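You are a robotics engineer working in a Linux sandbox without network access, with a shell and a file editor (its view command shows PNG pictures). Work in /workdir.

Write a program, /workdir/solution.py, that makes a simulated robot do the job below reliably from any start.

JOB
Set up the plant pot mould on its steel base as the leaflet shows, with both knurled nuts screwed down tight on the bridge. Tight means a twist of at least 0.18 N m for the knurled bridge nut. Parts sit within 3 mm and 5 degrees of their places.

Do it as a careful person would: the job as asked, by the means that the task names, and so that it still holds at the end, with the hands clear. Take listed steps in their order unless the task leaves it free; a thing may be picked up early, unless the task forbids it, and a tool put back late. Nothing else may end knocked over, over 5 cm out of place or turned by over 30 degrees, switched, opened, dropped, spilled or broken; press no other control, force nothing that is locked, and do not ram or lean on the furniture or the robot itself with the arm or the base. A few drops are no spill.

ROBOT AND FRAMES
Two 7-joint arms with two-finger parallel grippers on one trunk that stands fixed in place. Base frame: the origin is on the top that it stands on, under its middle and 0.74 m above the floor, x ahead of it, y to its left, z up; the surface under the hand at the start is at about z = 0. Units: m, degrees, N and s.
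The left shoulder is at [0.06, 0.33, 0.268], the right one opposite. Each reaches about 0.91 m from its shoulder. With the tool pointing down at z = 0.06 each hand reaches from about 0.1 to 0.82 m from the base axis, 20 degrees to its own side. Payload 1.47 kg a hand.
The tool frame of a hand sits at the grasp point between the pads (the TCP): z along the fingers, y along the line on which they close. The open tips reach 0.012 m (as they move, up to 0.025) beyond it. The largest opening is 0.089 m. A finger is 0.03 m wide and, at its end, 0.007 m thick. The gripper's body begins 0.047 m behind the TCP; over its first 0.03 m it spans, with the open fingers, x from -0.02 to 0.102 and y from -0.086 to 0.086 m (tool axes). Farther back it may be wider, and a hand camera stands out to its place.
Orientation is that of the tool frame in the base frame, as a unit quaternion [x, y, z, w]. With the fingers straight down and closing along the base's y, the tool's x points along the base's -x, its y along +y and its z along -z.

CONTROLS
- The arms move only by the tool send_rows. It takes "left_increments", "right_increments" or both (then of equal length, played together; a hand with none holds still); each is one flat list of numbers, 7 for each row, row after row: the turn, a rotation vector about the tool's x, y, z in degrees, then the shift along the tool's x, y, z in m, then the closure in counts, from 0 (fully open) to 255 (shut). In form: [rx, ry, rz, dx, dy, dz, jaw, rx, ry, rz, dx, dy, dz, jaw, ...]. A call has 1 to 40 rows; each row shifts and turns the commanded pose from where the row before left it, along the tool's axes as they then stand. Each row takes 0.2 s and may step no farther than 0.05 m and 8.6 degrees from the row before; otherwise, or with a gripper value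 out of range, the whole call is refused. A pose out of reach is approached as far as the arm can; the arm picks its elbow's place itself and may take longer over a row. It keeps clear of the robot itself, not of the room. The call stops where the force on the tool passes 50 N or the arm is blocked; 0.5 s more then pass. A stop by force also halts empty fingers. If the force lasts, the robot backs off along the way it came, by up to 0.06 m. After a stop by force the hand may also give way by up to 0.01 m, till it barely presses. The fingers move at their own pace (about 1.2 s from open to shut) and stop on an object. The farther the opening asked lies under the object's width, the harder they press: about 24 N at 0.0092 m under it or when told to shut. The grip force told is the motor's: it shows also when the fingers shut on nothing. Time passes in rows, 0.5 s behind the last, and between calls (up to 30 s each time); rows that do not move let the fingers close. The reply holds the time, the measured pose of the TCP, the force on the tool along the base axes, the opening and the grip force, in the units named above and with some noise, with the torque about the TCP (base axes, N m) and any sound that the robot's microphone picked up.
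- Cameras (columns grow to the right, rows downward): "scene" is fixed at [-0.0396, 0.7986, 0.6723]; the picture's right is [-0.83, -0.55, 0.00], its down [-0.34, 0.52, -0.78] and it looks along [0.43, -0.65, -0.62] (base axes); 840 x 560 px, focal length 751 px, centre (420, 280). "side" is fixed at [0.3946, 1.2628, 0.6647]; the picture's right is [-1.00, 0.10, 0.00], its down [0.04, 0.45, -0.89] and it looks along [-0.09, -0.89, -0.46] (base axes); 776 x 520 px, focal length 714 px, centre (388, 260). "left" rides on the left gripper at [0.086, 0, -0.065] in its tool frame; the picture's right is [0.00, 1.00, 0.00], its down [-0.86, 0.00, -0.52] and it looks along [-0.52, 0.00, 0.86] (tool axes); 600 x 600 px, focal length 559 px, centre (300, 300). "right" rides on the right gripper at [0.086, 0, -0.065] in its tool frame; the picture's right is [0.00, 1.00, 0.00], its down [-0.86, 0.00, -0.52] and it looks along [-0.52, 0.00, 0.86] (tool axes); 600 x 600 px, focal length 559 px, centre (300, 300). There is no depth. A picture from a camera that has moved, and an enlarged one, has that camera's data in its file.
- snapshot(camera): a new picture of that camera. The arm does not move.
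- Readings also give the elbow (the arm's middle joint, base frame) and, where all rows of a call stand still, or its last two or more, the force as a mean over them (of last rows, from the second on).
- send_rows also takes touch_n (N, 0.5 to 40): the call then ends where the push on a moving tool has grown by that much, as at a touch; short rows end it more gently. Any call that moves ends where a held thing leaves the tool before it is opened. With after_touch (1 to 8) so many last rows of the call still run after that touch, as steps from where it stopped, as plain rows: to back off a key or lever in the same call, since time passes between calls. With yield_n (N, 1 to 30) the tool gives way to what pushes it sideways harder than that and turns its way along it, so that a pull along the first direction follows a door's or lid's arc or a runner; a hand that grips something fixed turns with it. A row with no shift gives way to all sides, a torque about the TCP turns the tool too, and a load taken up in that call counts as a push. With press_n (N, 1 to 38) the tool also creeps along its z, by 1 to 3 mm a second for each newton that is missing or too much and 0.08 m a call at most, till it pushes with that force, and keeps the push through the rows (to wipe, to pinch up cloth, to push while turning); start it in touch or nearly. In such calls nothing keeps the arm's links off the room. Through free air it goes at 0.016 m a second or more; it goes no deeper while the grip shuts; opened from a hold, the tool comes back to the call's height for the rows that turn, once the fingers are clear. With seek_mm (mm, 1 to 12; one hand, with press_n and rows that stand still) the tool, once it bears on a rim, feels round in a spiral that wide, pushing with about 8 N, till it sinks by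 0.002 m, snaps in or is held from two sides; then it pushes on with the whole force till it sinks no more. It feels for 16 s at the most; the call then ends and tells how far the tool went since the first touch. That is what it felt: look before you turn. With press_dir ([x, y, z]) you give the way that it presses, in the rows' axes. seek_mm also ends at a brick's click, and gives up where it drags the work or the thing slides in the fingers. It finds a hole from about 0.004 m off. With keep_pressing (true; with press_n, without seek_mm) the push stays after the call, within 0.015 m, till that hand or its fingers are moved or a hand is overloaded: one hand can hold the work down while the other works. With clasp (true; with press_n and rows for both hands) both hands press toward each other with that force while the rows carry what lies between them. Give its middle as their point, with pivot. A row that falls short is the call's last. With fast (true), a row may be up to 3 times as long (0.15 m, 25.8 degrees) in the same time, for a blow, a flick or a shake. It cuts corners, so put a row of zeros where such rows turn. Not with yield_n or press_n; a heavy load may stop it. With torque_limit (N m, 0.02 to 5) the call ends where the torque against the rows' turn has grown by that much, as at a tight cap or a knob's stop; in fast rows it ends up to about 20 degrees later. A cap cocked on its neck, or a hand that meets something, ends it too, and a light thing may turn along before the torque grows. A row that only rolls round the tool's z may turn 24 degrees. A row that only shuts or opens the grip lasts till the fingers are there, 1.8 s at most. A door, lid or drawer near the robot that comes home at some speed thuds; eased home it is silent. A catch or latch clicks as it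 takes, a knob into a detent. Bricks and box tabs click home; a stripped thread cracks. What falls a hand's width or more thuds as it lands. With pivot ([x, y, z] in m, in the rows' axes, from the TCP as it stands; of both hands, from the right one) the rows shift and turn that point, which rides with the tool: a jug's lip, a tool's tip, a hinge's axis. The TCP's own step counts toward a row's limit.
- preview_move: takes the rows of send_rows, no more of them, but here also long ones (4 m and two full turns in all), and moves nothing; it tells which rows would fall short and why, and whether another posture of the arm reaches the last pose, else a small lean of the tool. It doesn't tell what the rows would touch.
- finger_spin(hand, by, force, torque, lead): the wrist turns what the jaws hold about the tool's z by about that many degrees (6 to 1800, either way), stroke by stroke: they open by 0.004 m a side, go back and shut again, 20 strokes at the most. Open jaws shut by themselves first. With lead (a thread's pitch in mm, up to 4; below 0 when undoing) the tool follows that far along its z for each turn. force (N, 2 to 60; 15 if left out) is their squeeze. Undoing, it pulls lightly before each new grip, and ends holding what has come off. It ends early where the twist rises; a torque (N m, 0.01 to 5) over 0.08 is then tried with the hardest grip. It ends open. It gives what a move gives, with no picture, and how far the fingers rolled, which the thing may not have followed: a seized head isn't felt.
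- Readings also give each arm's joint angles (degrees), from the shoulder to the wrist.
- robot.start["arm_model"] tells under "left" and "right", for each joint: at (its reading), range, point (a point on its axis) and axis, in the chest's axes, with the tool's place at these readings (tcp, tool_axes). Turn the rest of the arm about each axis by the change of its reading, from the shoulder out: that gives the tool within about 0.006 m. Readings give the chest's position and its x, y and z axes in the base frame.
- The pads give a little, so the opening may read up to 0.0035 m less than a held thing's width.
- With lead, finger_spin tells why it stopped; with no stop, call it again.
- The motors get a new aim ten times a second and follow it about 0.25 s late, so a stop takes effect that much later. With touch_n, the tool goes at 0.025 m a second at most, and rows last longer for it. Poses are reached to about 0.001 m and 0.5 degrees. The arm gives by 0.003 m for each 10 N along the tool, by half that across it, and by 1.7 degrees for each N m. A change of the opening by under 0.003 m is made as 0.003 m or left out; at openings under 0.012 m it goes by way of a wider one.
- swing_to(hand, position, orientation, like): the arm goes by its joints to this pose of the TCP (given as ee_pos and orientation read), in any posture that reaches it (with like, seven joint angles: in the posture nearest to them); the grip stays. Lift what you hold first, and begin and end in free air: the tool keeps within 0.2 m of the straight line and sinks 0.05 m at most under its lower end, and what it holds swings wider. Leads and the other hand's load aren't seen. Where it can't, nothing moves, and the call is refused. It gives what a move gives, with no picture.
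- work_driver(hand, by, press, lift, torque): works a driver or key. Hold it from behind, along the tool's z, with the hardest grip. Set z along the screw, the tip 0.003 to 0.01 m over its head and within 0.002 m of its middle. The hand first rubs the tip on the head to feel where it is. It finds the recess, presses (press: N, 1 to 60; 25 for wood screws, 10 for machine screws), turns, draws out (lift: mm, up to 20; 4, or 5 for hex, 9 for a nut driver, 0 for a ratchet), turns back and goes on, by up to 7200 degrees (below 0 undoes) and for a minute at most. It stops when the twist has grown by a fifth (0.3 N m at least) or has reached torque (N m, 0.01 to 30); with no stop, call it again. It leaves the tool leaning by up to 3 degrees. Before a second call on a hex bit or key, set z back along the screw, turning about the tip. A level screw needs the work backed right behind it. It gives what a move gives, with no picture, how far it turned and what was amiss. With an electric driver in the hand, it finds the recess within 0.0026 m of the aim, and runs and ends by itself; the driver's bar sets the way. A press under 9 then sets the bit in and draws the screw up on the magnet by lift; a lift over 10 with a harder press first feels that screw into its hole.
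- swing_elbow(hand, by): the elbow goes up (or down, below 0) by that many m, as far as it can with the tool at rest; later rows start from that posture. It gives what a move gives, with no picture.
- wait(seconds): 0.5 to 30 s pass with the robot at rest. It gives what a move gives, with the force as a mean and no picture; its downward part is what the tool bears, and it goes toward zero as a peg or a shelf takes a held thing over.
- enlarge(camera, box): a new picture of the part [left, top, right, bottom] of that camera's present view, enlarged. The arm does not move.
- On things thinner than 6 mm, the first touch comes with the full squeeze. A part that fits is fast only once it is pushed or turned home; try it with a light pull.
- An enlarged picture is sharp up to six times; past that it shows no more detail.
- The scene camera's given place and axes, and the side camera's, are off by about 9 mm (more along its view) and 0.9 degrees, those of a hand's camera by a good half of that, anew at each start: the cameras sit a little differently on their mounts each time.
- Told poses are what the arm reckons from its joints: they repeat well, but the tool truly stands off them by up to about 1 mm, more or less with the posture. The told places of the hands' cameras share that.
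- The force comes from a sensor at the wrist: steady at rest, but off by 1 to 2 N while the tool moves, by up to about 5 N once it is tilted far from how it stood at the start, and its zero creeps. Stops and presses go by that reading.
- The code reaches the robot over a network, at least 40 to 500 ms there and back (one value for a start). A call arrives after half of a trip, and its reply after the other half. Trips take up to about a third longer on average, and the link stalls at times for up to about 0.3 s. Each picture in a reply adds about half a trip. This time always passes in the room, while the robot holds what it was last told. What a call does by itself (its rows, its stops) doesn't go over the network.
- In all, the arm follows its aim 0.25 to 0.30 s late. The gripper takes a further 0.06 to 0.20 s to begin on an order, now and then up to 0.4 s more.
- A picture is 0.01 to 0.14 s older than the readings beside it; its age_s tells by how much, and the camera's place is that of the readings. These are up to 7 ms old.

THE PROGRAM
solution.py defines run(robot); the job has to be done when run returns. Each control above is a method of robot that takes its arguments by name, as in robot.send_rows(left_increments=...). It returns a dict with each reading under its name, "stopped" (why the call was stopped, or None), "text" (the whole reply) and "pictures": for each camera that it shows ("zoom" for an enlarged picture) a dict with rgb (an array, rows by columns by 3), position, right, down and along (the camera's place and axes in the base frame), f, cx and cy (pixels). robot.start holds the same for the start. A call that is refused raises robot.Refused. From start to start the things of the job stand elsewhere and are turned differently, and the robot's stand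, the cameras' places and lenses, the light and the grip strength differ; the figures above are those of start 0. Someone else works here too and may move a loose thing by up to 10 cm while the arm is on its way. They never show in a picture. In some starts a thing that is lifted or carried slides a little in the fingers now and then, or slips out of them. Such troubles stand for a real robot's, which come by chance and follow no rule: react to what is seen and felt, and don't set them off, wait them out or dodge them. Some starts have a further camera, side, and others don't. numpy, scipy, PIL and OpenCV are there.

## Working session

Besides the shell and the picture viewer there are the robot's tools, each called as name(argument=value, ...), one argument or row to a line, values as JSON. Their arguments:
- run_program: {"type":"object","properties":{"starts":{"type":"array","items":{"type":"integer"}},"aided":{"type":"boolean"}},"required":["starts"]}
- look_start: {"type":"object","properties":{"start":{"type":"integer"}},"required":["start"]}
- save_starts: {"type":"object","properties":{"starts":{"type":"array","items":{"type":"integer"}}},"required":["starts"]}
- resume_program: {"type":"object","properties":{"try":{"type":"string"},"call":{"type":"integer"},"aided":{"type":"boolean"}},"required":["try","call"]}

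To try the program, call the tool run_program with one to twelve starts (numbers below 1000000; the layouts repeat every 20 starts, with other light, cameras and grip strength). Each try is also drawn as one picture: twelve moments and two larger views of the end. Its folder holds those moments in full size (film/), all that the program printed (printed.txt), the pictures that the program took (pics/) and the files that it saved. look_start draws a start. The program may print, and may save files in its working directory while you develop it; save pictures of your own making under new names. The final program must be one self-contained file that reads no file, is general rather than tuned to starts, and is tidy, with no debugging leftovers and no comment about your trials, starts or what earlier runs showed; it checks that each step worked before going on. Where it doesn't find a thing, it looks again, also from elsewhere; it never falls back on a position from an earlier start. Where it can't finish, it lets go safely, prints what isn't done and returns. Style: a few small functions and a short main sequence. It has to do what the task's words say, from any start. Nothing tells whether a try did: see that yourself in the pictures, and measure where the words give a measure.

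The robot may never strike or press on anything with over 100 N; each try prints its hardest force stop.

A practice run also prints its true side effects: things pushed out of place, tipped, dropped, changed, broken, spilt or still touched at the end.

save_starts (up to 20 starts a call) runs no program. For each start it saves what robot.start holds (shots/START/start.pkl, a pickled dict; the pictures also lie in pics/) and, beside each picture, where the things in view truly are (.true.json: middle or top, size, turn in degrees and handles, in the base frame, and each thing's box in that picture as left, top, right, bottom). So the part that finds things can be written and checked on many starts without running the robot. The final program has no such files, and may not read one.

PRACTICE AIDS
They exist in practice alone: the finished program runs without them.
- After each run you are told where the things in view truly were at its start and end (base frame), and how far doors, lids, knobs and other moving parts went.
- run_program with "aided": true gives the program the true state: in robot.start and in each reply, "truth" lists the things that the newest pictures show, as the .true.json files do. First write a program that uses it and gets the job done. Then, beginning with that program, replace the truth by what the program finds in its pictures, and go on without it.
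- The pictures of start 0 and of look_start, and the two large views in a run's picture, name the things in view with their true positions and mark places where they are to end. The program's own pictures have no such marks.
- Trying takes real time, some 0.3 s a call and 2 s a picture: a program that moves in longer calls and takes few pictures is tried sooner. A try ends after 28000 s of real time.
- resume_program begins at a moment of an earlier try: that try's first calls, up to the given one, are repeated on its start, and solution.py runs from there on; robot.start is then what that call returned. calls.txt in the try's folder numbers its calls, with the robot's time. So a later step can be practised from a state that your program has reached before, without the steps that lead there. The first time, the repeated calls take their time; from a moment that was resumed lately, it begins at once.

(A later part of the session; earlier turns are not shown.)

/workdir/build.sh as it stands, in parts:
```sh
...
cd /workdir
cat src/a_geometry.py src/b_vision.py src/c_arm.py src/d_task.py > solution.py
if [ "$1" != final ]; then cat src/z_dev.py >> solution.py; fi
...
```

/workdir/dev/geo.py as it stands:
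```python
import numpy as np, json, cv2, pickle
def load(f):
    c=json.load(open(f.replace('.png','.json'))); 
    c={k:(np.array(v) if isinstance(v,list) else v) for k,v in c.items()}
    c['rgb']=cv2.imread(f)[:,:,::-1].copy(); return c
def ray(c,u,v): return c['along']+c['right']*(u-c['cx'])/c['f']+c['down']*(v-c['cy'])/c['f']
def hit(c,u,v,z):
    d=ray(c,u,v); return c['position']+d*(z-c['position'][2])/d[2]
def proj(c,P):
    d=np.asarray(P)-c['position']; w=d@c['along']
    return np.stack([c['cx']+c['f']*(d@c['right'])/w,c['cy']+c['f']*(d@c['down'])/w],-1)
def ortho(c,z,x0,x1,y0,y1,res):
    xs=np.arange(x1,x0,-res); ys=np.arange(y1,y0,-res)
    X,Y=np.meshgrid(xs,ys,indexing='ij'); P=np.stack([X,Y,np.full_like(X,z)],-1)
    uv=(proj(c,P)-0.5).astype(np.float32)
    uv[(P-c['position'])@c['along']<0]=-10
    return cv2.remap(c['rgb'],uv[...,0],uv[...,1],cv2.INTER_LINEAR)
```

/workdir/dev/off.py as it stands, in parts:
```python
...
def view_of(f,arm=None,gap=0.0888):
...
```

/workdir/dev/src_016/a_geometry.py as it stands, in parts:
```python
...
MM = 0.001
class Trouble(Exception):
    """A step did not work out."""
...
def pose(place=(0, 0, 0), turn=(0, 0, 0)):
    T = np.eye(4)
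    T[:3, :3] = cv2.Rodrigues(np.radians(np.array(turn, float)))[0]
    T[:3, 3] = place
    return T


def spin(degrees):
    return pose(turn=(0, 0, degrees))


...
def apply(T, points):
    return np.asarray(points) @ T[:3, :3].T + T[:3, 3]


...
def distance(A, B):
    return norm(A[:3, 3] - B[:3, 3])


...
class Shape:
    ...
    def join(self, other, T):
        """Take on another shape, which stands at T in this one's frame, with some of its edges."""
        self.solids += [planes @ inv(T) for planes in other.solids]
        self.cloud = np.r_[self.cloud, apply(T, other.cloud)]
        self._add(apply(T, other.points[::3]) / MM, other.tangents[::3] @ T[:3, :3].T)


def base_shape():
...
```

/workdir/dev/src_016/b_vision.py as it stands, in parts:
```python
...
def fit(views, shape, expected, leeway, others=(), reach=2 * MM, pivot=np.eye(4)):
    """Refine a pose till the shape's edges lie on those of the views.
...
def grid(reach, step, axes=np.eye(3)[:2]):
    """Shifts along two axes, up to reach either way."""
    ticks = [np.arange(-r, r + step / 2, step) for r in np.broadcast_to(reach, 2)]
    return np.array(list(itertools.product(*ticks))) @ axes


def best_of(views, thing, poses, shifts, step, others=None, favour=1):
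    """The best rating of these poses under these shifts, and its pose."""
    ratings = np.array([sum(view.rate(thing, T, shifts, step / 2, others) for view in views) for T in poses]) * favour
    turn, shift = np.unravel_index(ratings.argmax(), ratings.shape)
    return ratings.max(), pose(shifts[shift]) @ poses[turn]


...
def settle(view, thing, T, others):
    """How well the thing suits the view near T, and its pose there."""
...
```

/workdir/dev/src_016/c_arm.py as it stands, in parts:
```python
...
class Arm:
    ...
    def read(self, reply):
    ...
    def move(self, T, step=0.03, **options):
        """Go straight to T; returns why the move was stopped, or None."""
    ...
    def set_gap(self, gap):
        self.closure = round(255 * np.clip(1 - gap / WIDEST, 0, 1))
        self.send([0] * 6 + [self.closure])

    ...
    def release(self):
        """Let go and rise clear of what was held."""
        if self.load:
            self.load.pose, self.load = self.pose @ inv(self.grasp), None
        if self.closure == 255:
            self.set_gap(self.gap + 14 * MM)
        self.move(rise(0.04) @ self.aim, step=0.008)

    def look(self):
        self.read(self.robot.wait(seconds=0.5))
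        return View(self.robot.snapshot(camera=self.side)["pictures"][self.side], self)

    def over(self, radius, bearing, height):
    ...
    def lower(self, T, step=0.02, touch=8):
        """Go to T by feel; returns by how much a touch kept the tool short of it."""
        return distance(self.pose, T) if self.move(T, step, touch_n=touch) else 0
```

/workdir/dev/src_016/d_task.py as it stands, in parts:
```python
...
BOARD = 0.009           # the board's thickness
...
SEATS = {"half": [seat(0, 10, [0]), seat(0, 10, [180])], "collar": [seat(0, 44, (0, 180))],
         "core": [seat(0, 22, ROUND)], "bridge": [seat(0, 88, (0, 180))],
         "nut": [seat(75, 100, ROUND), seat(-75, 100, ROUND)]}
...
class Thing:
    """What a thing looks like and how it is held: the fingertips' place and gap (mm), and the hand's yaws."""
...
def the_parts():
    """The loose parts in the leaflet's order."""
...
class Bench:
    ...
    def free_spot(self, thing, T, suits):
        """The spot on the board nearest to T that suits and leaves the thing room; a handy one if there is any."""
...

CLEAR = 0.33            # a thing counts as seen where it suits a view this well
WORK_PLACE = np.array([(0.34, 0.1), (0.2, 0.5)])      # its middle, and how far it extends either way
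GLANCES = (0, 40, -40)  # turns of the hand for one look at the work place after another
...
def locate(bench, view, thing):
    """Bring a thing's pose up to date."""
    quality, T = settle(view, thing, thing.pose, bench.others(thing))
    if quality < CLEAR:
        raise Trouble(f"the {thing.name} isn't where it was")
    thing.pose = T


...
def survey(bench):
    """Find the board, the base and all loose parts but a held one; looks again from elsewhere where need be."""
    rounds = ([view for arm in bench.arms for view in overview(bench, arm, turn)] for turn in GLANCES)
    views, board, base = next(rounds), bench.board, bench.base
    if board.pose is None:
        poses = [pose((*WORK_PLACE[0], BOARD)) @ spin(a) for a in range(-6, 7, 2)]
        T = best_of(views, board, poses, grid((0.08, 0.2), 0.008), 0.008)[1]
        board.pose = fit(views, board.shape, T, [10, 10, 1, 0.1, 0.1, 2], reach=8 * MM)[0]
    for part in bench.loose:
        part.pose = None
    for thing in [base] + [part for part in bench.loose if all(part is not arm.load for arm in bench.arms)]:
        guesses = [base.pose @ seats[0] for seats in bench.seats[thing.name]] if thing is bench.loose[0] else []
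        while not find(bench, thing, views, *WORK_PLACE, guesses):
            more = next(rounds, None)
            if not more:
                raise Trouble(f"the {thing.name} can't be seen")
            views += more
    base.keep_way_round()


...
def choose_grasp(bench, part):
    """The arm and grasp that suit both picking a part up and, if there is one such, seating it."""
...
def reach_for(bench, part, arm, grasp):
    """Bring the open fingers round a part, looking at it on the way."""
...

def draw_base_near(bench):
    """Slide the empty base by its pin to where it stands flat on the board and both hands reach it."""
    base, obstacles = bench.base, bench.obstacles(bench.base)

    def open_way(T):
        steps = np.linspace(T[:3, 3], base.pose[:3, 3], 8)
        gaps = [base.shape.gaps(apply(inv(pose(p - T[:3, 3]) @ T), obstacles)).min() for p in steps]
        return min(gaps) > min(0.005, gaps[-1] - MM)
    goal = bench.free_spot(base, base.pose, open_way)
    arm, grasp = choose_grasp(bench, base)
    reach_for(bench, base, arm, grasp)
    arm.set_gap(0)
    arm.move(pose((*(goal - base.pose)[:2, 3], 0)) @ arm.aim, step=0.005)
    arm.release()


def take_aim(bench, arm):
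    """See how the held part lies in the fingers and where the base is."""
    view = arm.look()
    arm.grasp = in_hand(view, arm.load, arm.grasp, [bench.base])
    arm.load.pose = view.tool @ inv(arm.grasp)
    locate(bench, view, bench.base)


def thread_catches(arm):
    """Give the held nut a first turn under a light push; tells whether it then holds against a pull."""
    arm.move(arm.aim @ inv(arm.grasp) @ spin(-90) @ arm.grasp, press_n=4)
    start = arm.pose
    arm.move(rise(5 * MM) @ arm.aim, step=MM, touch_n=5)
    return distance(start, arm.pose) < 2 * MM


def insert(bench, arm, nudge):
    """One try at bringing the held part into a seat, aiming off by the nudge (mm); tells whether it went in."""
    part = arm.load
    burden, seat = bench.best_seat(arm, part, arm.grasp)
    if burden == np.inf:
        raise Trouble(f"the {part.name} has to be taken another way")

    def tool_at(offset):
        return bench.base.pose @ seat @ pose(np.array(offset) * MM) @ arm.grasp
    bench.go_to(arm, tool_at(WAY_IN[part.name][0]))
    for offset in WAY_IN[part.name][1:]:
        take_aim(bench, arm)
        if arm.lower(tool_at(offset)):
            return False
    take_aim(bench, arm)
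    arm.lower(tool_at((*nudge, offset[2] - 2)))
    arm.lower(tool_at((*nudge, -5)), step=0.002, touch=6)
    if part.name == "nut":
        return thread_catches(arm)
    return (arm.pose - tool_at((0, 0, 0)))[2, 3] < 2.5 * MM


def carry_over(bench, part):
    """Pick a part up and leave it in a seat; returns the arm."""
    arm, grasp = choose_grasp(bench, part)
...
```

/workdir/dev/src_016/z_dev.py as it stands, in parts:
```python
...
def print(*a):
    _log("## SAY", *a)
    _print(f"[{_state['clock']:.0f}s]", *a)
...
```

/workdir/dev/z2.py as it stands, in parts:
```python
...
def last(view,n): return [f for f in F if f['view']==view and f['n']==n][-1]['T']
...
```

resume_program(
  try="016_start18",
  call=70,
)

```text
start 18: the program ran to its end; ended at 206 s after 43 calls; force stops 0; side effects: none; picture: runs/022_start18/film.png
truly, at the start (base frame, m): steel mould base middle [0.179, 0.242, 0.061], turned 91.0 degrees; silicone mould half middle [0.279, 0.306, 0.037], turned -70.0 degrees; silicone mould half middle [0.279, -0.074, 0.037], turned 75.0 degrees; clamping collar middle [0.449, 0.367, 0.017], turned -64.0 degrees; pot core middle [0.329, -0.185, 0.05], turned -142.0 degrees; core bridge middle [0.429, 0.116, 0.025], turned -90.0 degrees; knurled bridge nut middle [0.378, -0.027, 0.016], turned 126.0 degrees; knurled bridge nut middle [0.333, 0.026, 0.016], turned 178.0 degrees; pot mould work board middle [0.339, 0.116, 0.01], turned -90.0 degrees; pot mould leaflet middle [0.637, 0.08, 0.133], turned -90.0 degrees
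truly, at the end (base frame, m): steel mould base middle [0.219, 0.139, 0.062], turned 90.0 degrees; silicone mould half middle [0.299, 0.3, 0.037], turned -70.0 degrees; silicone mould half middle [0.298, -0.08, 0.037], turned 75.0 degrees; clamping collar middle [0.469, 0.361, 0.017], turned -64.0 degrees; pot core middle [0.347, -0.191, 0.05], turned -142.0 degrees; core bridge middle [0.448, 0.11, 0.025], turned -90.0 degrees; knurled bridge nut middle [0.397, -0.033, 0.016], turned 126.0 degrees; knurled bridge nut middle [0.352, 0.02, 0.016], turned 178.0 degrees; pot mould work board middle [0.359, 0.11, 0.01], turned -90.0 degrees; pot mould leaflet middle [0.637, 0.08, 0.133], turned -90.0 degrees
start [180.5 242.6  45.2] [-0.6, 0.5, 0.3] [0.08, 0.02, 0.0] collar [436.  383.9]
drag [179.9 234.4  45.3] [0.0, 10.6, 0.1] [0.26, -0.08, 0.0] collar [435.7 383.9]
drag [179.2 222.   45.5] [-0.5, 12.0, 0.2] [0.3, -0.06, 0.0] collar [435.6 383.7]
drag [179.1 210.4  45.8] [-1.1, 12.3, 0.2] [0.28, -0.08, -0.02] collar [436.  383.8]
drag [179.6 197.7  46. ] [-0.8, 11.4, 0.0] [0.26, -0.05, -0.02] collar [435.7 383.7]
drag [179.2 185.1  46. ] [-0.8, 12.2, -0.1] [0.29, -0.08, -0.01] collar [436.  383.6]
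drag [179.4 173.6  46.2] [-0.6, 13.0, 0.1] [0.32, -0.02, -0.02] collar [435.7 383.6]
drag [179.4 161.2  46.6] [-1.2, 12.4, 0.0] [0.33, -0.03, -0.03] collar [435.7 383.5]
drag [179.8 148.9  46.8] [-1.1, 12.7, 0.1] [0.29, 0.0, -0.02] collar [435.5 383.4]
drag [180.5 148.7  46.8] [-17.2, 9.1, 1.3] [0.22, 0.32, 0.0] collar [435.7 383.3]
drag [197.7 145.8  46.5] [-11.8, 4.5, 2.5] [0.15, 0.25, -0.05] collar [435.9 383.2]
drag [199.3 146.9  46.3] [-25.5, 3.5, 4.8] [0.12, 0.51, -0.04] collar [436.  383.4]
drag [210.4 149.2  45.4] [-26.9, 7.2, 1.3] [0.16, 0.5, -0.2] collar [439.4 382.8]
drag [227.  146.4  45.2] [-22.1, 4.0, 2.7] [0.06, 0.37, -0.18] collar [455.2 378.3]
```

```bash
cd /workdir && cat dev/off.py; cat dev/t12.py; cat dev/t9.py; nproc
```

```text
"""offline helpers"""
import sys,json,glob,time,pickle,numpy as np,cv2
sys.path.insert(0,'/workdir/dev')
from geo import load
for f in ('a_geometry','b_vision','c_arm','d_task'): exec(open(f'/workdir/src/{f}.py').read())
np.set_printoptions(precision=2,suppress=True,linewidth=200)
K=np.array([1000,1000,1000,1,1,1])
CAM=pose((0.0863,0,-0.0637),(0,-31.15,0))@spin(90)
class FakeArm:
    def __init__(s): s.mount=pose(CAM[:3,3]@CAM[:3,:3]); s.gap=0.0888
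def view_of(f,arm=None,gap=0.0888):
    if f.endswith('.pkl'):
        d=pickle.load(open(f,'rb')); p=dict(d['picture'],rgb=cv2.imdecode(d['png'],1)[:,:,::-1].copy())
        if arm is None: arm=FakeArm(); arm.mount=d['mount']
        arm.pose,arm.gap,arm.side=d['tool'],d['gap'],d['side']
    else:
        p=load(f); arm=arm or FakeArm(); arm.gap=gap
        T=pose(p['position']); T[:3,:3]=Rotation.from_matrix(np.c_[p['right'],p['down'],p['along']]).as_matrix()
        arm.pose=T@inv(CAM)
    v=View(p,arm); v.rgb=p['rgb']; return v
def truth(start):
    out={}
    for f in glob.glob(f'/workdir/shots/{start%20}/pics/*.true.json'):
        for t in json.load(open(f))['things']: out[(t['name'],tuple(t['centre']))]=t
    return list(out.values())
def draw(v,shape,T,k=1,im=None,others=(),crop=None,gamma=0.7):
    im=cv2.resize((255*(v.rgb[:,:,::-1]/255.)**gamma).astype(np.uint8),None,fx=k,fy=k,interpolation=cv2.INTER_CUBIC) if im is None else im
    P,off,w,_=v.matches(shape,T,MM,others); uv=(v.pixels(P)+0.5)*k-0.5
    for u,wi in zip(uv,w): cv2.circle(im,tuple((u*16).round().astype(int)),20,(0,255,0) if wi>0.2 else (0,0,255),-1,cv2.LINE_AA,4)
    if crop:
        u=((uv.min(0)+uv.max(0))/2).astype(int); h=crop//2
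        im=np.pad(im,((h,h),(h,h),(0,0)))[u[1]:u[1]+crop,u[0]:u[0]+crop].copy()
    return im
def sheet(tiles,cols):
    tiles=list(tiles)
    while len(tiles)%cols: tiles.append(tiles[0]*0)
    cv2.imwrite('/workdir/dev/a.png',np.vstack([np.hstack(tiles[i:i+cols]) for i in range(0,len(tiles),cols)]))
def origin(t):
    T=pose((*t['centre'][:2],t['foot_top_z'][0]))@spin(t['yaw'])
    return T@pose((0,-0.018,0)) if 'half' in t['name'] else T
def show(T):
    u=upright(T); return f"{(T[:3,3]*1000).round(1)} yaw {turn_of(u)[2]:.1f} tilt {turn_of(T@inv(u))[:2].round(2)}"
from off import *
import off
s=5
fs=sorted(glob.glob(f'/workdir/runs/007_start{s}/pics/0[01][1-9]*_*.png'))
views=[view_of(f) for f in fs]
class R: start=pickle.load(open(f'/workdir/shots/{s}/start.pkl','rb'))
b=Bench(R)
off.overview=lambda bench,arm,turn: views if (arm.side=='left' and turn==0) else []
old=off.settle
def settle(v,th,T,o):
    r=old(v,th,T,o); 
    if th.name=='core': print(views.index(v),show(T),round(r[0],2),show(r[1]))
    return r
off.settle=settle
try: survey(b)
except Trouble as e: print(e)
print(show(b.board.pose),[(t['name'],t['centre']) for t in truth(5)]); print([show(t.pose) for t in b.others(None)])
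from off import *
class O: pass
parts={p.name:p for p in the_parts()}; parts['base']=O(); parts['base'].shape=base_shape()
def others_of(f,name):
    out=[]
    for n,T in f['others']:
        o=O(); o.shape=parts[n].shape; o.pose=T; out.append(o)
    return out
tiles=[]
for a in sys.argv[2:]:
    r,n=a.split(':'); name=sys.argv[1]
    f=[f for f in pickle.load(open(f'/workdir/runs/{r}/fits.pkl','rb')) if f['view']==int(n) and f['name']==name][-1]
    v=view_of(f'/workdir/runs/{r}/v{int(n):03d}.pkl'); o=others_of(f,name)
    T,sh=fit([v],parts[name].shape,f['T'],[2,2,2,1,1,1],o); print(a,show(T),sh)
    tiles.append(draw(v,parts[name].shape,T,2,others=o,crop=1000))
sheet(tiles,2)
2
```

```bash
cd /workdir && cat > dev/t13.py <<'EOF'
from off import *
import copy
rng=np.random.default_rng(0)
ORDER=['half','half','collar','core','bridge','nut','nut']
def things_for(f):
    parts={p.name:p for p in the_parts()}
    base=Thing("base", base_shape(), "any", range(0, 180, 4), (0, 0, 11.5), 10, range(45, 360, 90), [BOARD])
    parts['base']=base
    return parts
true_q,false_q={}, {}
for r in sys.argv[1:]:
    F=pickle.load(open(f'/workdir/runs/{r}/fits.pkl','rb'))
    log=open(f'/workdir/runs/{r}/log.txt').read()
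    parts=things_for(None); base=parts['base']; used={k:list(v) for k,v in SEATS.items()}; k=0; last={}
    for f in F:
        if f.get('held'): continue
        if f['name']=='base':
            while len(base.shape.solids)<f['solids']:
                n=ORDER[k]; k+=1
                B=last['base']; T=last[n]
                i,seat=min(((i,S) for i,ss in enumerate(used[n]) for S in ss),key=lambda o:norm(inv(B@o[1])@T-np.eye(4))); del used[n][i]
                base.shape.join(parts[n].shape,seat)
        last[f['name']]=f['T']
        d=pickle.load(open(f'/workdir/runs/{r}/v{f["view"]:03d}.pkl','rb'))
        if d['tool'][2,3]>0.32 or f['view']<19: continue
        if rng.random()<0.5: continue
        v=view_of(f'/workdir/runs/{r}/v{f["view"]:03d}.pkl')
        others=[]
        for n,T in f['others']:
            o=copy.copy(parts[n]); o.pose=T; others.append(o)
        th=parts[f['name']]
        true_q.setdefault(f['name'],[]).append(f['q'])
        for _ in range(2):
            a=rng.uniform(0,2*np.pi); m=rng.uniform(0.012,0.06)
            q,T=settle(v,th,pose((m*np.cos(a),m*np.sin(a),0))@f['T']@spin(rng.uniform(-5,5)),others)
            if distance(T,f['T'])>0.004: false_q.setdefault(f['name'],[]).append(q)
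for n in true_q: print(n,'true',np.sort(true_q[n])[:8],len(true_q[n]),'false',np.sort(false_q[n])[::-1][:8],len(false_q[n]))
EOF
cd dev && (timeout 550 python3 t13.py 016_start4 016_start9 > o1.txt 2>&1 & timeout 550 python3 t13.py 016_start16 016_start18 > o2.txt 2>&1; wait); cat o1.txt o2.txt
```

```text
base true [0.32 0.41 0.46 0.46 0.48 0.49 0.56 0.57] 36 false [0.23 0.22 0.21 0.19 0.18 0.16 0.15 0.15] 72
half true [0.66 0.77 0.79 0.79 0.81 0.86 0.92 0.93] 8 false [0.12 0.09 0.09 0.06 0.05 0.04 0.03 0.03] 16
collar true [0.57 0.61] 2 false [0.06 0.02 0.   0.  ] 4
core true [0.52 0.59 0.8  0.86] 4 false [0.18 0.14 0.11 0.03 0.02 0.01 0.01 0.01] 8
bridge true [0.77 0.83 0.86] 3 false [0.34 0.12 0.04 0.01 0.01 0.  ] 6
nut true [0.43 0.44 0.47 0.51 0.58 0.61 0.62 0.63] 13 false [0.5  0.08 0.07 0.05 0.04 0.01 0.01 0.01] 26
half true [0.62 0.65 0.78 0.81 0.84 0.85] 6 false [0.09 0.07 0.04 0.03 0.02 0.01 0.01 0.  ] 12
base true [0.4  0.46 0.47 0.49 0.49 0.51 0.51 0.52] 33 false [0.23 0.21 0.21 0.2  0.17 0.17 0.14 0.14] 66
collar true [0.66 0.69 0.7  0.92] 4 false [0.14 0.09 0.05 0.05 0.03 0.02 0.01 0.  ] 8
core true [0.73 0.77 0.88] 3 false [0.19 0.05 0.05 0.04 0.01 0.01] 6
bridge true [0.78 0.81] 2 false [0.14 0.04 0.02 0.01] 4
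nut true [0.5  0.52 0.64 0.64 0.68 0.7  0.71 0.72] 12 false [0.14 0.11 0.09 0.06 0.02 0.02 0.01 0.01] 24
```

```bash
cd /workdir && for r in 012_start3 015_start9 016_start9; do echo == $r; grep -v "      fit\|   settle" runs/$r/log.txt | grep -B5 -A1 "SAY.*fingers" | cut -c1-330; done
```

```text
== 012_start3
== 015_start9
[312s 504r] ## take half left
[314s 508r]   left at [280.6 306.3  65.9] yaw 19.7 tilt [-0.04  0.23] F [-0.4  0.1  0.1] gap 58.0 J7 -152 
[316s 510r]   left at [280.6 306.1 154.2] yaw 19.8 tilt [ 0.04 -0.23] F [-0.1  0.1  0.1] gap 25.6 J7 -152 ['stopped in row 5 (left hand): the held thing left the tool; the commanded pose is now the measured one']
[317s 512r]   left at [280.7 306.1 154.1] yaw 19.8 tilt [ 0.04 -0.23] F [ 0.2  0.2 -0.2] gap 40.0 J7 -152 
[319s 514r]   left at [280.5 305.9 194.6] yaw 19.8 tilt [ 0.04 -0.23] F [ 0.   0.1 -0.1] gap 40.0 J7 -152 
[319s 514r] ## SAY Looking again: the half isn't in the fingers.
[321s 516r]   left at [280.4 305.7 269.9] yaw 19.8 tilt [ 0.04 -0.23] F [-0.3  0.  -0.2] gap 40.0 J7 -152 
--
[600s 897r]   left at [469.7 180.7 329.6] yaw -179.9 tilt [0.11 0.11] F [ 0.1  0.1 -0.9] gap 24.1 J7 20 
[600s 898r] view 63 left tool [469.7 180.7 329.6] yaw -179.9 tilt [0.11 0.11] gap 24.1
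[602s 901r]   left at [366.5 539.3 330.8] yaw -145.0 tilt [-0.37 -0.36] F [ 0.   0.3 -0.1] gap 0.0 J7 0 ['heard: thud', 'stopped (left hand): the held thing left the tool; the commanded pose is now the measured one']
[604s 902r]   left at [366.4 539.4 330.9] yaw -145.1 tilt [-0.37 -0.36] F [ 0.   0.3 -0.1] gap 14.0 J7 0 
[606s 903r]   left at [366.6 539.5 370.3] yaw -145.1 tilt [-0.33 -0.47] F [-0.2  0.2 -0.3] gap 14.0 J7 1 
[606s 903r] ## SAY Looking again: the bridge isn't in the fingers.
[608s 904r]   left at [469.5 421.  330.8] yaw 180.0 tilt [0. 0.] F [ 0.   0.  -0.3] gap 14.0 J7 -13 
== 016_start9
[308s 530r]   right at [277.  -73.6  65.5] yaw -14.8 tilt [0.01 0.11] F [-0.2 -0.5  0.2] gap 58.0 J [7, -10, 44, 156, 13, 32, -125] 
[311s 539r]   left at [509.7 330.4 330.1] yaw 179.9 tilt [ 0.11 -0.11] F [-0.1  0.1  0.1] gap 72.4 J [0, -6, 0, 107, 0, 79, 0] 
[313s 543r]   right at [276.9 -73.8 152.9] yaw -14.8 tilt [0.03 0.23] F [ 0.1 -0.6 -0.5] gap 20.5 J [11, -25, 38, 150, 20, 53, -131] ['stopped in row 5 (right hand): the held thing left the tool; the commanded pose is now the measured one']
[314s 545r]   right at [277.  -73.7 152.8] yaw -14.8 tilt [0.03 0.23] F [-0.2 -0.3 -0.1] gap 34.9 J [11, -25, 38, 150, 20, 53, -131] 
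[316s 548r]   right at [276.9 -73.6 193.3] yaw -14.8 tilt [0.01 0.11] F [-0.2 -0.3 -0.2] gap 34.9 J [12, -29, 35, 146, 19, 61, -132] 
[316s 548r] ## SAY Looking again: the half isn't in the fingers.
[318s 551r]   right at [276.8 -73.4 270.8] yaw -14.9 tilt [0.01 0.11] F [-0.1 -0.3 -0.4] gap 34.9 J [11, -33, 31, 135, 17, 75, -132] 
```

```bash
cd /workdir && python3 - <<'EOF'
import re
def sub(path, old, new):
    s = open(path).read(); assert s.count(old) == 1, (path, old, s.count(old)); open(path, 'w').write(s.replace(old, new))
sub('src/c_arm.py', '''        self.read(self.robot.wait(seconds=0.5))
''', '''        self.read(self.robot.wait(seconds=0.5))
        self.aim = self.pose
''')
sub('src/d_task.py', '''CLEAR = 0.33            # a thing counts as seen where it suits a view this well
''', '''CLEAR, PLAUSIBLE = 0.33, 0.27      # how well a thing has to suit a view: anywhere, and where it is expected
''')
sub('src/d_task.py', '''    if quality < CLEAR:
        raise Trouble(f"the {thing.name} isn't where it was")''', '''    if quality < PLAUSIBLE:
        raise Trouble(f"the {thing.name} isn't where it was")''')
sub('src/d_task.py', '''    if board.pose is None:
        poses = [pose((*WORK_PLACE[0], BOARD)) @ spin(a) for a in range(-6, 7, 2)]
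        T = best_of(views, board, poses, grid((0.08, 0.2), 0.008), 0.008)[1]
        board.pose = fit(views, board.shape, T, [10, 10, 1, 0.1, 0.1, 2], reach=8 * MM)[0]
''', '''    poses = [pose((*WORK_PLACE[0], BOARD)) @ spin(a) for a in range(-6, 7, 2)]
    T = best_of(views, board, poses, grid((0.08, 0.2), 0.008), 0.008)[1]
    board.pose = fit(views, board.shape, T, [10, 10, 1, 0.1, 0.1, 2], reach=8 * MM)[0]
''')
s = open('src/d_task.py').read()
a, b = s.index('def draw_base_near'), s.index('def take_aim')
s = s[:a] + '''def draw_base_near(bench):
    """Slide the empty base by its pin toward where it stands firmly on the board and both hands reach it.

    It goes along the board's edge first, then across it, and stays where it catches on that edge.
    """
    base, obstacles = bench.base, bench.obstacles(bench.base)

    def legs(T):
        return np.diag((T - base.pose)[:3, 3])[1::-1]

    def open_way(T):
        shifts = np.cumsum([(0, 0, 0), *np.repeat(legs(T) / 5, 5, axis=0)], axis=0)
        gaps = [base.shape.gaps(apply(inv(pose(shift) @ base.pose), obstacles)).min() for shift in shifts]
        return min(gaps) > min(0.005, gaps[0] - MM)
    goal = bench.free_spot(base, base.pose, open_way)
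    arm, grasp = choose_grasp(bench, base)
    reach_for(bench, base, arm, grasp)
    arm.set_gap(0)
    for leg in legs(goal):
        arm.lower(pose(leg) @ arm.aim, step=0.005, touch=20)
    arm.release()


''' + s[b:]
open('src/d_task.py', 'w').write(s)
sub('src/d_task.py', '''        return thread_catches(arm)
    return (arm.pose - tool_at((0, 0, 0)))[2, 3] < 2.5 * MM
''', '''        return thread_catches(arm)
    home = tool_at((0, 0, 2.5))[2, 3]
    if arm.pose[2, 3] > home:
        arm.move(arm.aim, press_n=10, seek_mm=3)
    return arm.pose[2, 3] < home
''')
EOF
./build.sh
```

```text
1132 solution.py
```

run_program(
  starts=[14,38,12,13,15,17],
)

```text
start 14: the program ran to its end; ended at 1389 s after 537 calls; force stops 0; side effects: none; picture: runs/023_start14/film.png
truly, at the start (base frame, m): steel mould base middle [0.199, 0.165, 0.061], turned -19.0 degrees; silicone mould half middle [0.279, 0.306, 0.037], turned -70.0 degrees; silicone mould half middle [0.279, -0.074, 0.037], turned 75.0 degrees; clamping collar middle [0.453, 0.364, 0.017], turned -88.0 degrees; pot core middle [0.368, -0.24, 0.05], turned -103.0 degrees; core bridge middle [0.429, 0.116, 0.025], turned -90.0 degrees; knurled bridge nut middle [0.486, 0.057, 0.016], turned 172.0 degrees; knurled bridge nut middle [0.49, -0.125, 0.016], turned 127.0 degrees; pot mould leaflet middle [0.63, 0.106, 0.133], turned -91.0 degrees; pot mould work board middle [0.339, 0.116, 0.01], turned -90.0 degrees
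truly, at the end (base frame, m): steel mould base middle [0.215, 0.132, 0.062], turned -14.0 degrees; silicone mould half middle [0.21, 0.115, 0.046], turned 166.0 degrees; silicone mould half middle [0.219, 0.15, 0.046], turned -14.0 degrees; clamping collar middle [0.214, 0.132, 0.06], turned 166.0 degrees; pot core middle [0.214, 0.132, 0.071], turned -58.0 degrees; core bridge middle [0.214, 0.131, 0.102], turned -14.0 degrees; knurled bridge nut middle [0.46, 0.03, 0.016], turned 111.0 degrees; knurled bridge nut middle [0.141, 0.151, 0.114], turned 130.0 degrees; pot mould work board middle [0.339, 0.116, 0.01], turned -90.0 degrees; pot mould leaflet middle [0.63, 0.107, 0.133], turned -91.0 degrees
[290s] Looking again: the half isn't in the fingers.
[521s] Looking again: the bridge isn't in the fingers.
[898s] Looking again: the nut isn't in the fingers.
[954s] Looking again: the nut isn't where it was.
[1003s] Looking again: the nut isn't where it was.
[1054s] Looking again: the nut isn't where it was.
[1102s] Looking again: the nut isn't where it was.
[1150s] Looking again: the nut isn't where it was.
[1199s] Looking again: the nut isn't where it was.
[1247s] Looking again: the nut isn't where it was.
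[1296s] Looking again: the nut isn't where it was.
insert failed nut (0, 0)
[1378s] Looking again: the nut has to be taken another way.
[1389s] The hands aren't clear: the nut isn't in the fingers.
[1389s] Not done: nut

start 38: the program ran to its end; ended at 1603 s after 684 calls; force stops 0; side effects: none; picture: runs/023_start38/film.png
truly, at the start (base frame, m): steel mould base middle [0.178, 0.242, 0.061], turned 91.0 degrees; silicone mould half middle [0.279, 0.306, 0.037], turned -70.0 degrees; silicone mould half middle [0.279, -0.074, 0.037], turned 75.0 degrees; clamping collar middle [0.449, 0.367, 0.017], turned -64.0 degrees; pot core middle [0.329, -0.185, 0.05], turned -142.0 degrees; core bridge middle [0.429, 0.116, 0.025], turned -90.0 degrees; knurled bridge nut middle [0.378, -0.027, 0.016], turned 126.0 degrees; knurled bridge nut middle [0.333, 0.026, 0.016], turned 178.0 degrees; pot mould work board middle [0.339, 0.116, 0.01], turned -90.0 degrees; pot mould leaflet middle [0.637, 0.08, 0.133], turned -90.0 degrees
truly, at the end (base frame, m): steel mould base middle [0.187, 0.152, 0.062], turned 97.0 degrees; silicone mould half middle [0.205, 0.154, 0.047], turned -83.0 degrees; silicone mould half middle [0.169, 0.149, 0.045], turned 97.0 degrees; clamping collar middle [0.186, 0.152, 0.06], turned -83.0 degrees; pot core middle [0.186, 0.152, 0.071], turned -103.0 degrees; core bridge middle [0.184, 0.153, 0.102], turned -82.0 degrees; knurled bridge nut middle [0.381, -0.023, 0.016], turned 127.0 degrees; knurled bridge nut middle [0.194, 0.078, 0.116], turned 103.0 degrees
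[491s] Looking again: the left arm can't swing to [0.36 0.54 0.33]: it found no way there; nothing moved.
[567s] Looking again: the base isn't where it was.
[662s] Looking again: the base isn't where it was.
[758s] Looking again: the base isn't where it was.
[852s] Looking again: the base isn't where it was.
[1119s] Looking again: the base isn't where it was.
[1200s] Looking again: the nut can't be seen.
[1281s] Looking again: the nut can't be seen.
[1363s] Looking again: the nut can't be seen.
[1444s] Looking again: the nut can't be seen.
[1520s] Looking again: the nut can't be seen.
[1598s] Looking again: the nut can't be seen.
[1603s] Not done: nut, nut

start 12: the program ran to its end; ended at 773 s after 277 calls; force stops 0; side effects: none; picture: runs/023_start12/film.png
truly, at the start (base frame, m): steel mould base middle [0.249, 0.145, 0.063], turned 76.0 degrees; silicone mould half middle [0.279, 0.306, 0.037], turned -70.0 degrees; silicone mould half middle [0.279, -0.074, 0.037], turned 75.0 degrees; clamping collar middle [0.435, 0.425, 0.017], turned -14.0 degrees; pot core middle [0.47, -0.153, 0.05], turned -68.0 degrees; core bridge middle [0.429, 0.116, 0.025], turned -90.0 degrees; knurled bridge nut middle [0.374, -0.057, 0.016], turned 104.0 degrees; knurled bridge nut middle [0.397, -0.213, 0.016], turned -155.0 degrees; pot mould work board middle [0.339, 0.116, 0.01], turned -90.0 degrees; pot mould leaflet middle [0.629, 0.135, 0.133], turned -89.0 degrees
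truly, at the end (base frame, m): steel mould base middle [0.249, 0.145, 0.063], turned 76.0 degrees; silicone mould half middle [0.267, 0.141, 0.047], turned -104.0 degrees; silicone mould half middle [0.232, 0.149, 0.047], turned 75.0 degrees; clamping collar middle [0.25, 0.145, 0.061], turned -105.0 degrees; pot core middle [0.25, 0.145, 0.072], turned -22.0 degrees; core bridge middle [0.25, 0.144, 0.103], turned -104.0 degrees; knurled bridge nut middle [0.231, 0.072, 0.116], turned 155.0 degrees; knurled bridge nut middle [0.268, 0.218, 0.116], turned -103.0 degrees
[773s] The mould is set up.

start 13: the program ran to its end; ended at 857 s after 280 calls; force stops 0; side effects: none; picture: runs/023_start13/film.png
truly, at the start (base frame, m): steel mould base middle [0.241, 0.103, 0.063], turned -160.0 degrees; silicone mould half middle [0.278, 0.346, 0.037], turned -70.0 degrees; silicone mould half middle [0.279, -0.034, 0.037], turned 75.0 degrees; clamping collar middle [0.327, 0.485, 0.017], turned -26.0 degrees; pot core middle [0.336, -0.18, 0.05], turned -75.0 degrees; core bridge middle [0.429, 0.157, 0.025], turned -90.0 degrees; knurled bridge nut middle [0.383, 0.146, 0.016], turned 91.0 degrees; knurled bridge nut middle [0.426, -0.177, 0.016], turned -13.0 degrees; pot mould leaflet middle [0.624, 0.166, 0.133], turned -90.0 degrees; pot mould work board middle [0.339, 0.156, 0.01], turned -90.0 degrees
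truly, at the end (base frame, m): steel mould base middle [0.241, 0.103, 0.063], turned -160.0 degrees; silicone mould half middle [0.247, 0.085, 0.047], turned -160.0 degrees; silicone mould half middle [0.235, 0.12, 0.047], turned 19.0 degrees; clamping collar middle [0.241, 0.102, 0.061], turned 19.0 degrees; pot core middle [0.241, 0.102, 0.072], turned -26.0 degrees; core bridge middle [0.241, 0.102, 0.103], turned 19.0 degrees; knurled bridge nut middle [0.312, 0.128, 0.116], turned 155.0 degrees; knurled bridge nut middle [0.17, 0.078, 0.116], turned -53.0 degrees
[55s] Looking again: the half isn't where it was.
[857s] The mould is set up.

start 15: the program ran to its end; ended at 1038 s after 329 calls; force stops 0; side effects: none; picture: runs/023_start15/film.png
truly, at the start (base frame, m): steel mould base middle [0.201, 0.065, 0.063], turned 84.0 degrees; silicone mould half middle [0.279, 0.256, 0.037], turned -70.0 degrees; silicone mould half middle [0.279, -0.124, 0.037], turned 75.0 degrees; clamping collar middle [0.345, 0.407, 0.017], turned 173.0 degrees; pot core middle [0.305, -0.256, 0.05], turned 76.0 degrees; core bridge middle [0.429, 0.066, 0.025], turned -90.0 degrees; knurled bridge nut middle [0.474, 0.145, 0.016], turned -152.0 degrees; knurled bridge nut middle [0.368, -0.169, 0.016], turned 18.0 degrees; pot mould work board middle [0.339, 0.066, 0.01], turned -90.0 degrees; pot mould leaflet middle [0.633, -0.006, 0.133], turned -90.0 degrees
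truly, at the end (base frame, m): steel mould base middle [0.202, 0.065, 0.063], turned 84.0 degrees; silicone mould half middle [0.22, 0.063, 0.047], turned -96.0 degrees; silicone mould half middle [0.184, 0.067, 0.047], turned 84.0 degrees; clamping collar middle [0.202, 0.065, 0.061], turned 84.0 degrees; pot core middle [0.201, 0.065, 0.072], turned 159.0 degrees; core bridge middle [0.201, 0.066, 0.103], turned -96.0 degrees; knurled bridge nut middle [0.21, 0.14, 0.116], turned 119.0 degrees; knurled bridge nut middle [0.193, -0.009, 0.116], turned 48.0 degrees
[316s] Looking again: the half isn't where it was.
[1038s] The mould is set up.

start 17: the program ran to its end; ended at 1006 s after 327 calls; force stops 0; side effects: none; picture: runs/023_start17/film.png
truly, at the start (base frame, m): steel mould base middle [0.277, 0.048, 0.063], turned -4.0 degrees; silicone mould half middle [0.279, 0.306, 0.037], turned -70.0 degrees; silicone mould half middle [0.279, -0.074, 0.037], turned 75.0 degrees; clamping collar middle [0.421, 0.446, 0.017], turned 93.0 degrees; pot core middle [0.44, -0.209, 0.05], turned -9.0 degrees; core bridge middle [0.429, 0.116, 0.025], turned -90.0 degrees; knurled bridge nut middle [0.496, 0.244, 0.016], turned 110.0 degrees; knurled bridge nut middle [0.308, -0.216, 0.016], turned -104.0 degrees; pot mould leaflet middle [0.624, 0.116, 0.133], turned -90.0 degrees; pot mould work board middle [0.339, 0.116, 0.01], turned -90.0 degrees
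truly, at the end (base frame, m): steel mould base middle [0.277, 0.048, 0.063], turned -4.0 degrees; silicone mould half middle [0.276, 0.03, 0.047], turned 176.0 degrees; silicone mould half middle [0.278, 0.066, 0.047], turned -4.0 degrees; clamping collar middle [0.277, 0.048, 0.061], turned -4.0 degrees; pot core middle [0.277, 0.047, 0.072], turned 18.0 degrees; core bridge middle [0.277, 0.048, 0.103], turned -4.0 degrees; knurled bridge nut middle [0.352, 0.043, 0.116], turned 17.0 degrees; knurled bridge nut middle [0.202, 0.053, 0.116], turned -73.0 degrees
[182s] Looking again: the half isn't in the fingers.
[319s] Looking again: the half isn't in the fingers.
[1005s] The mould is set up.
```

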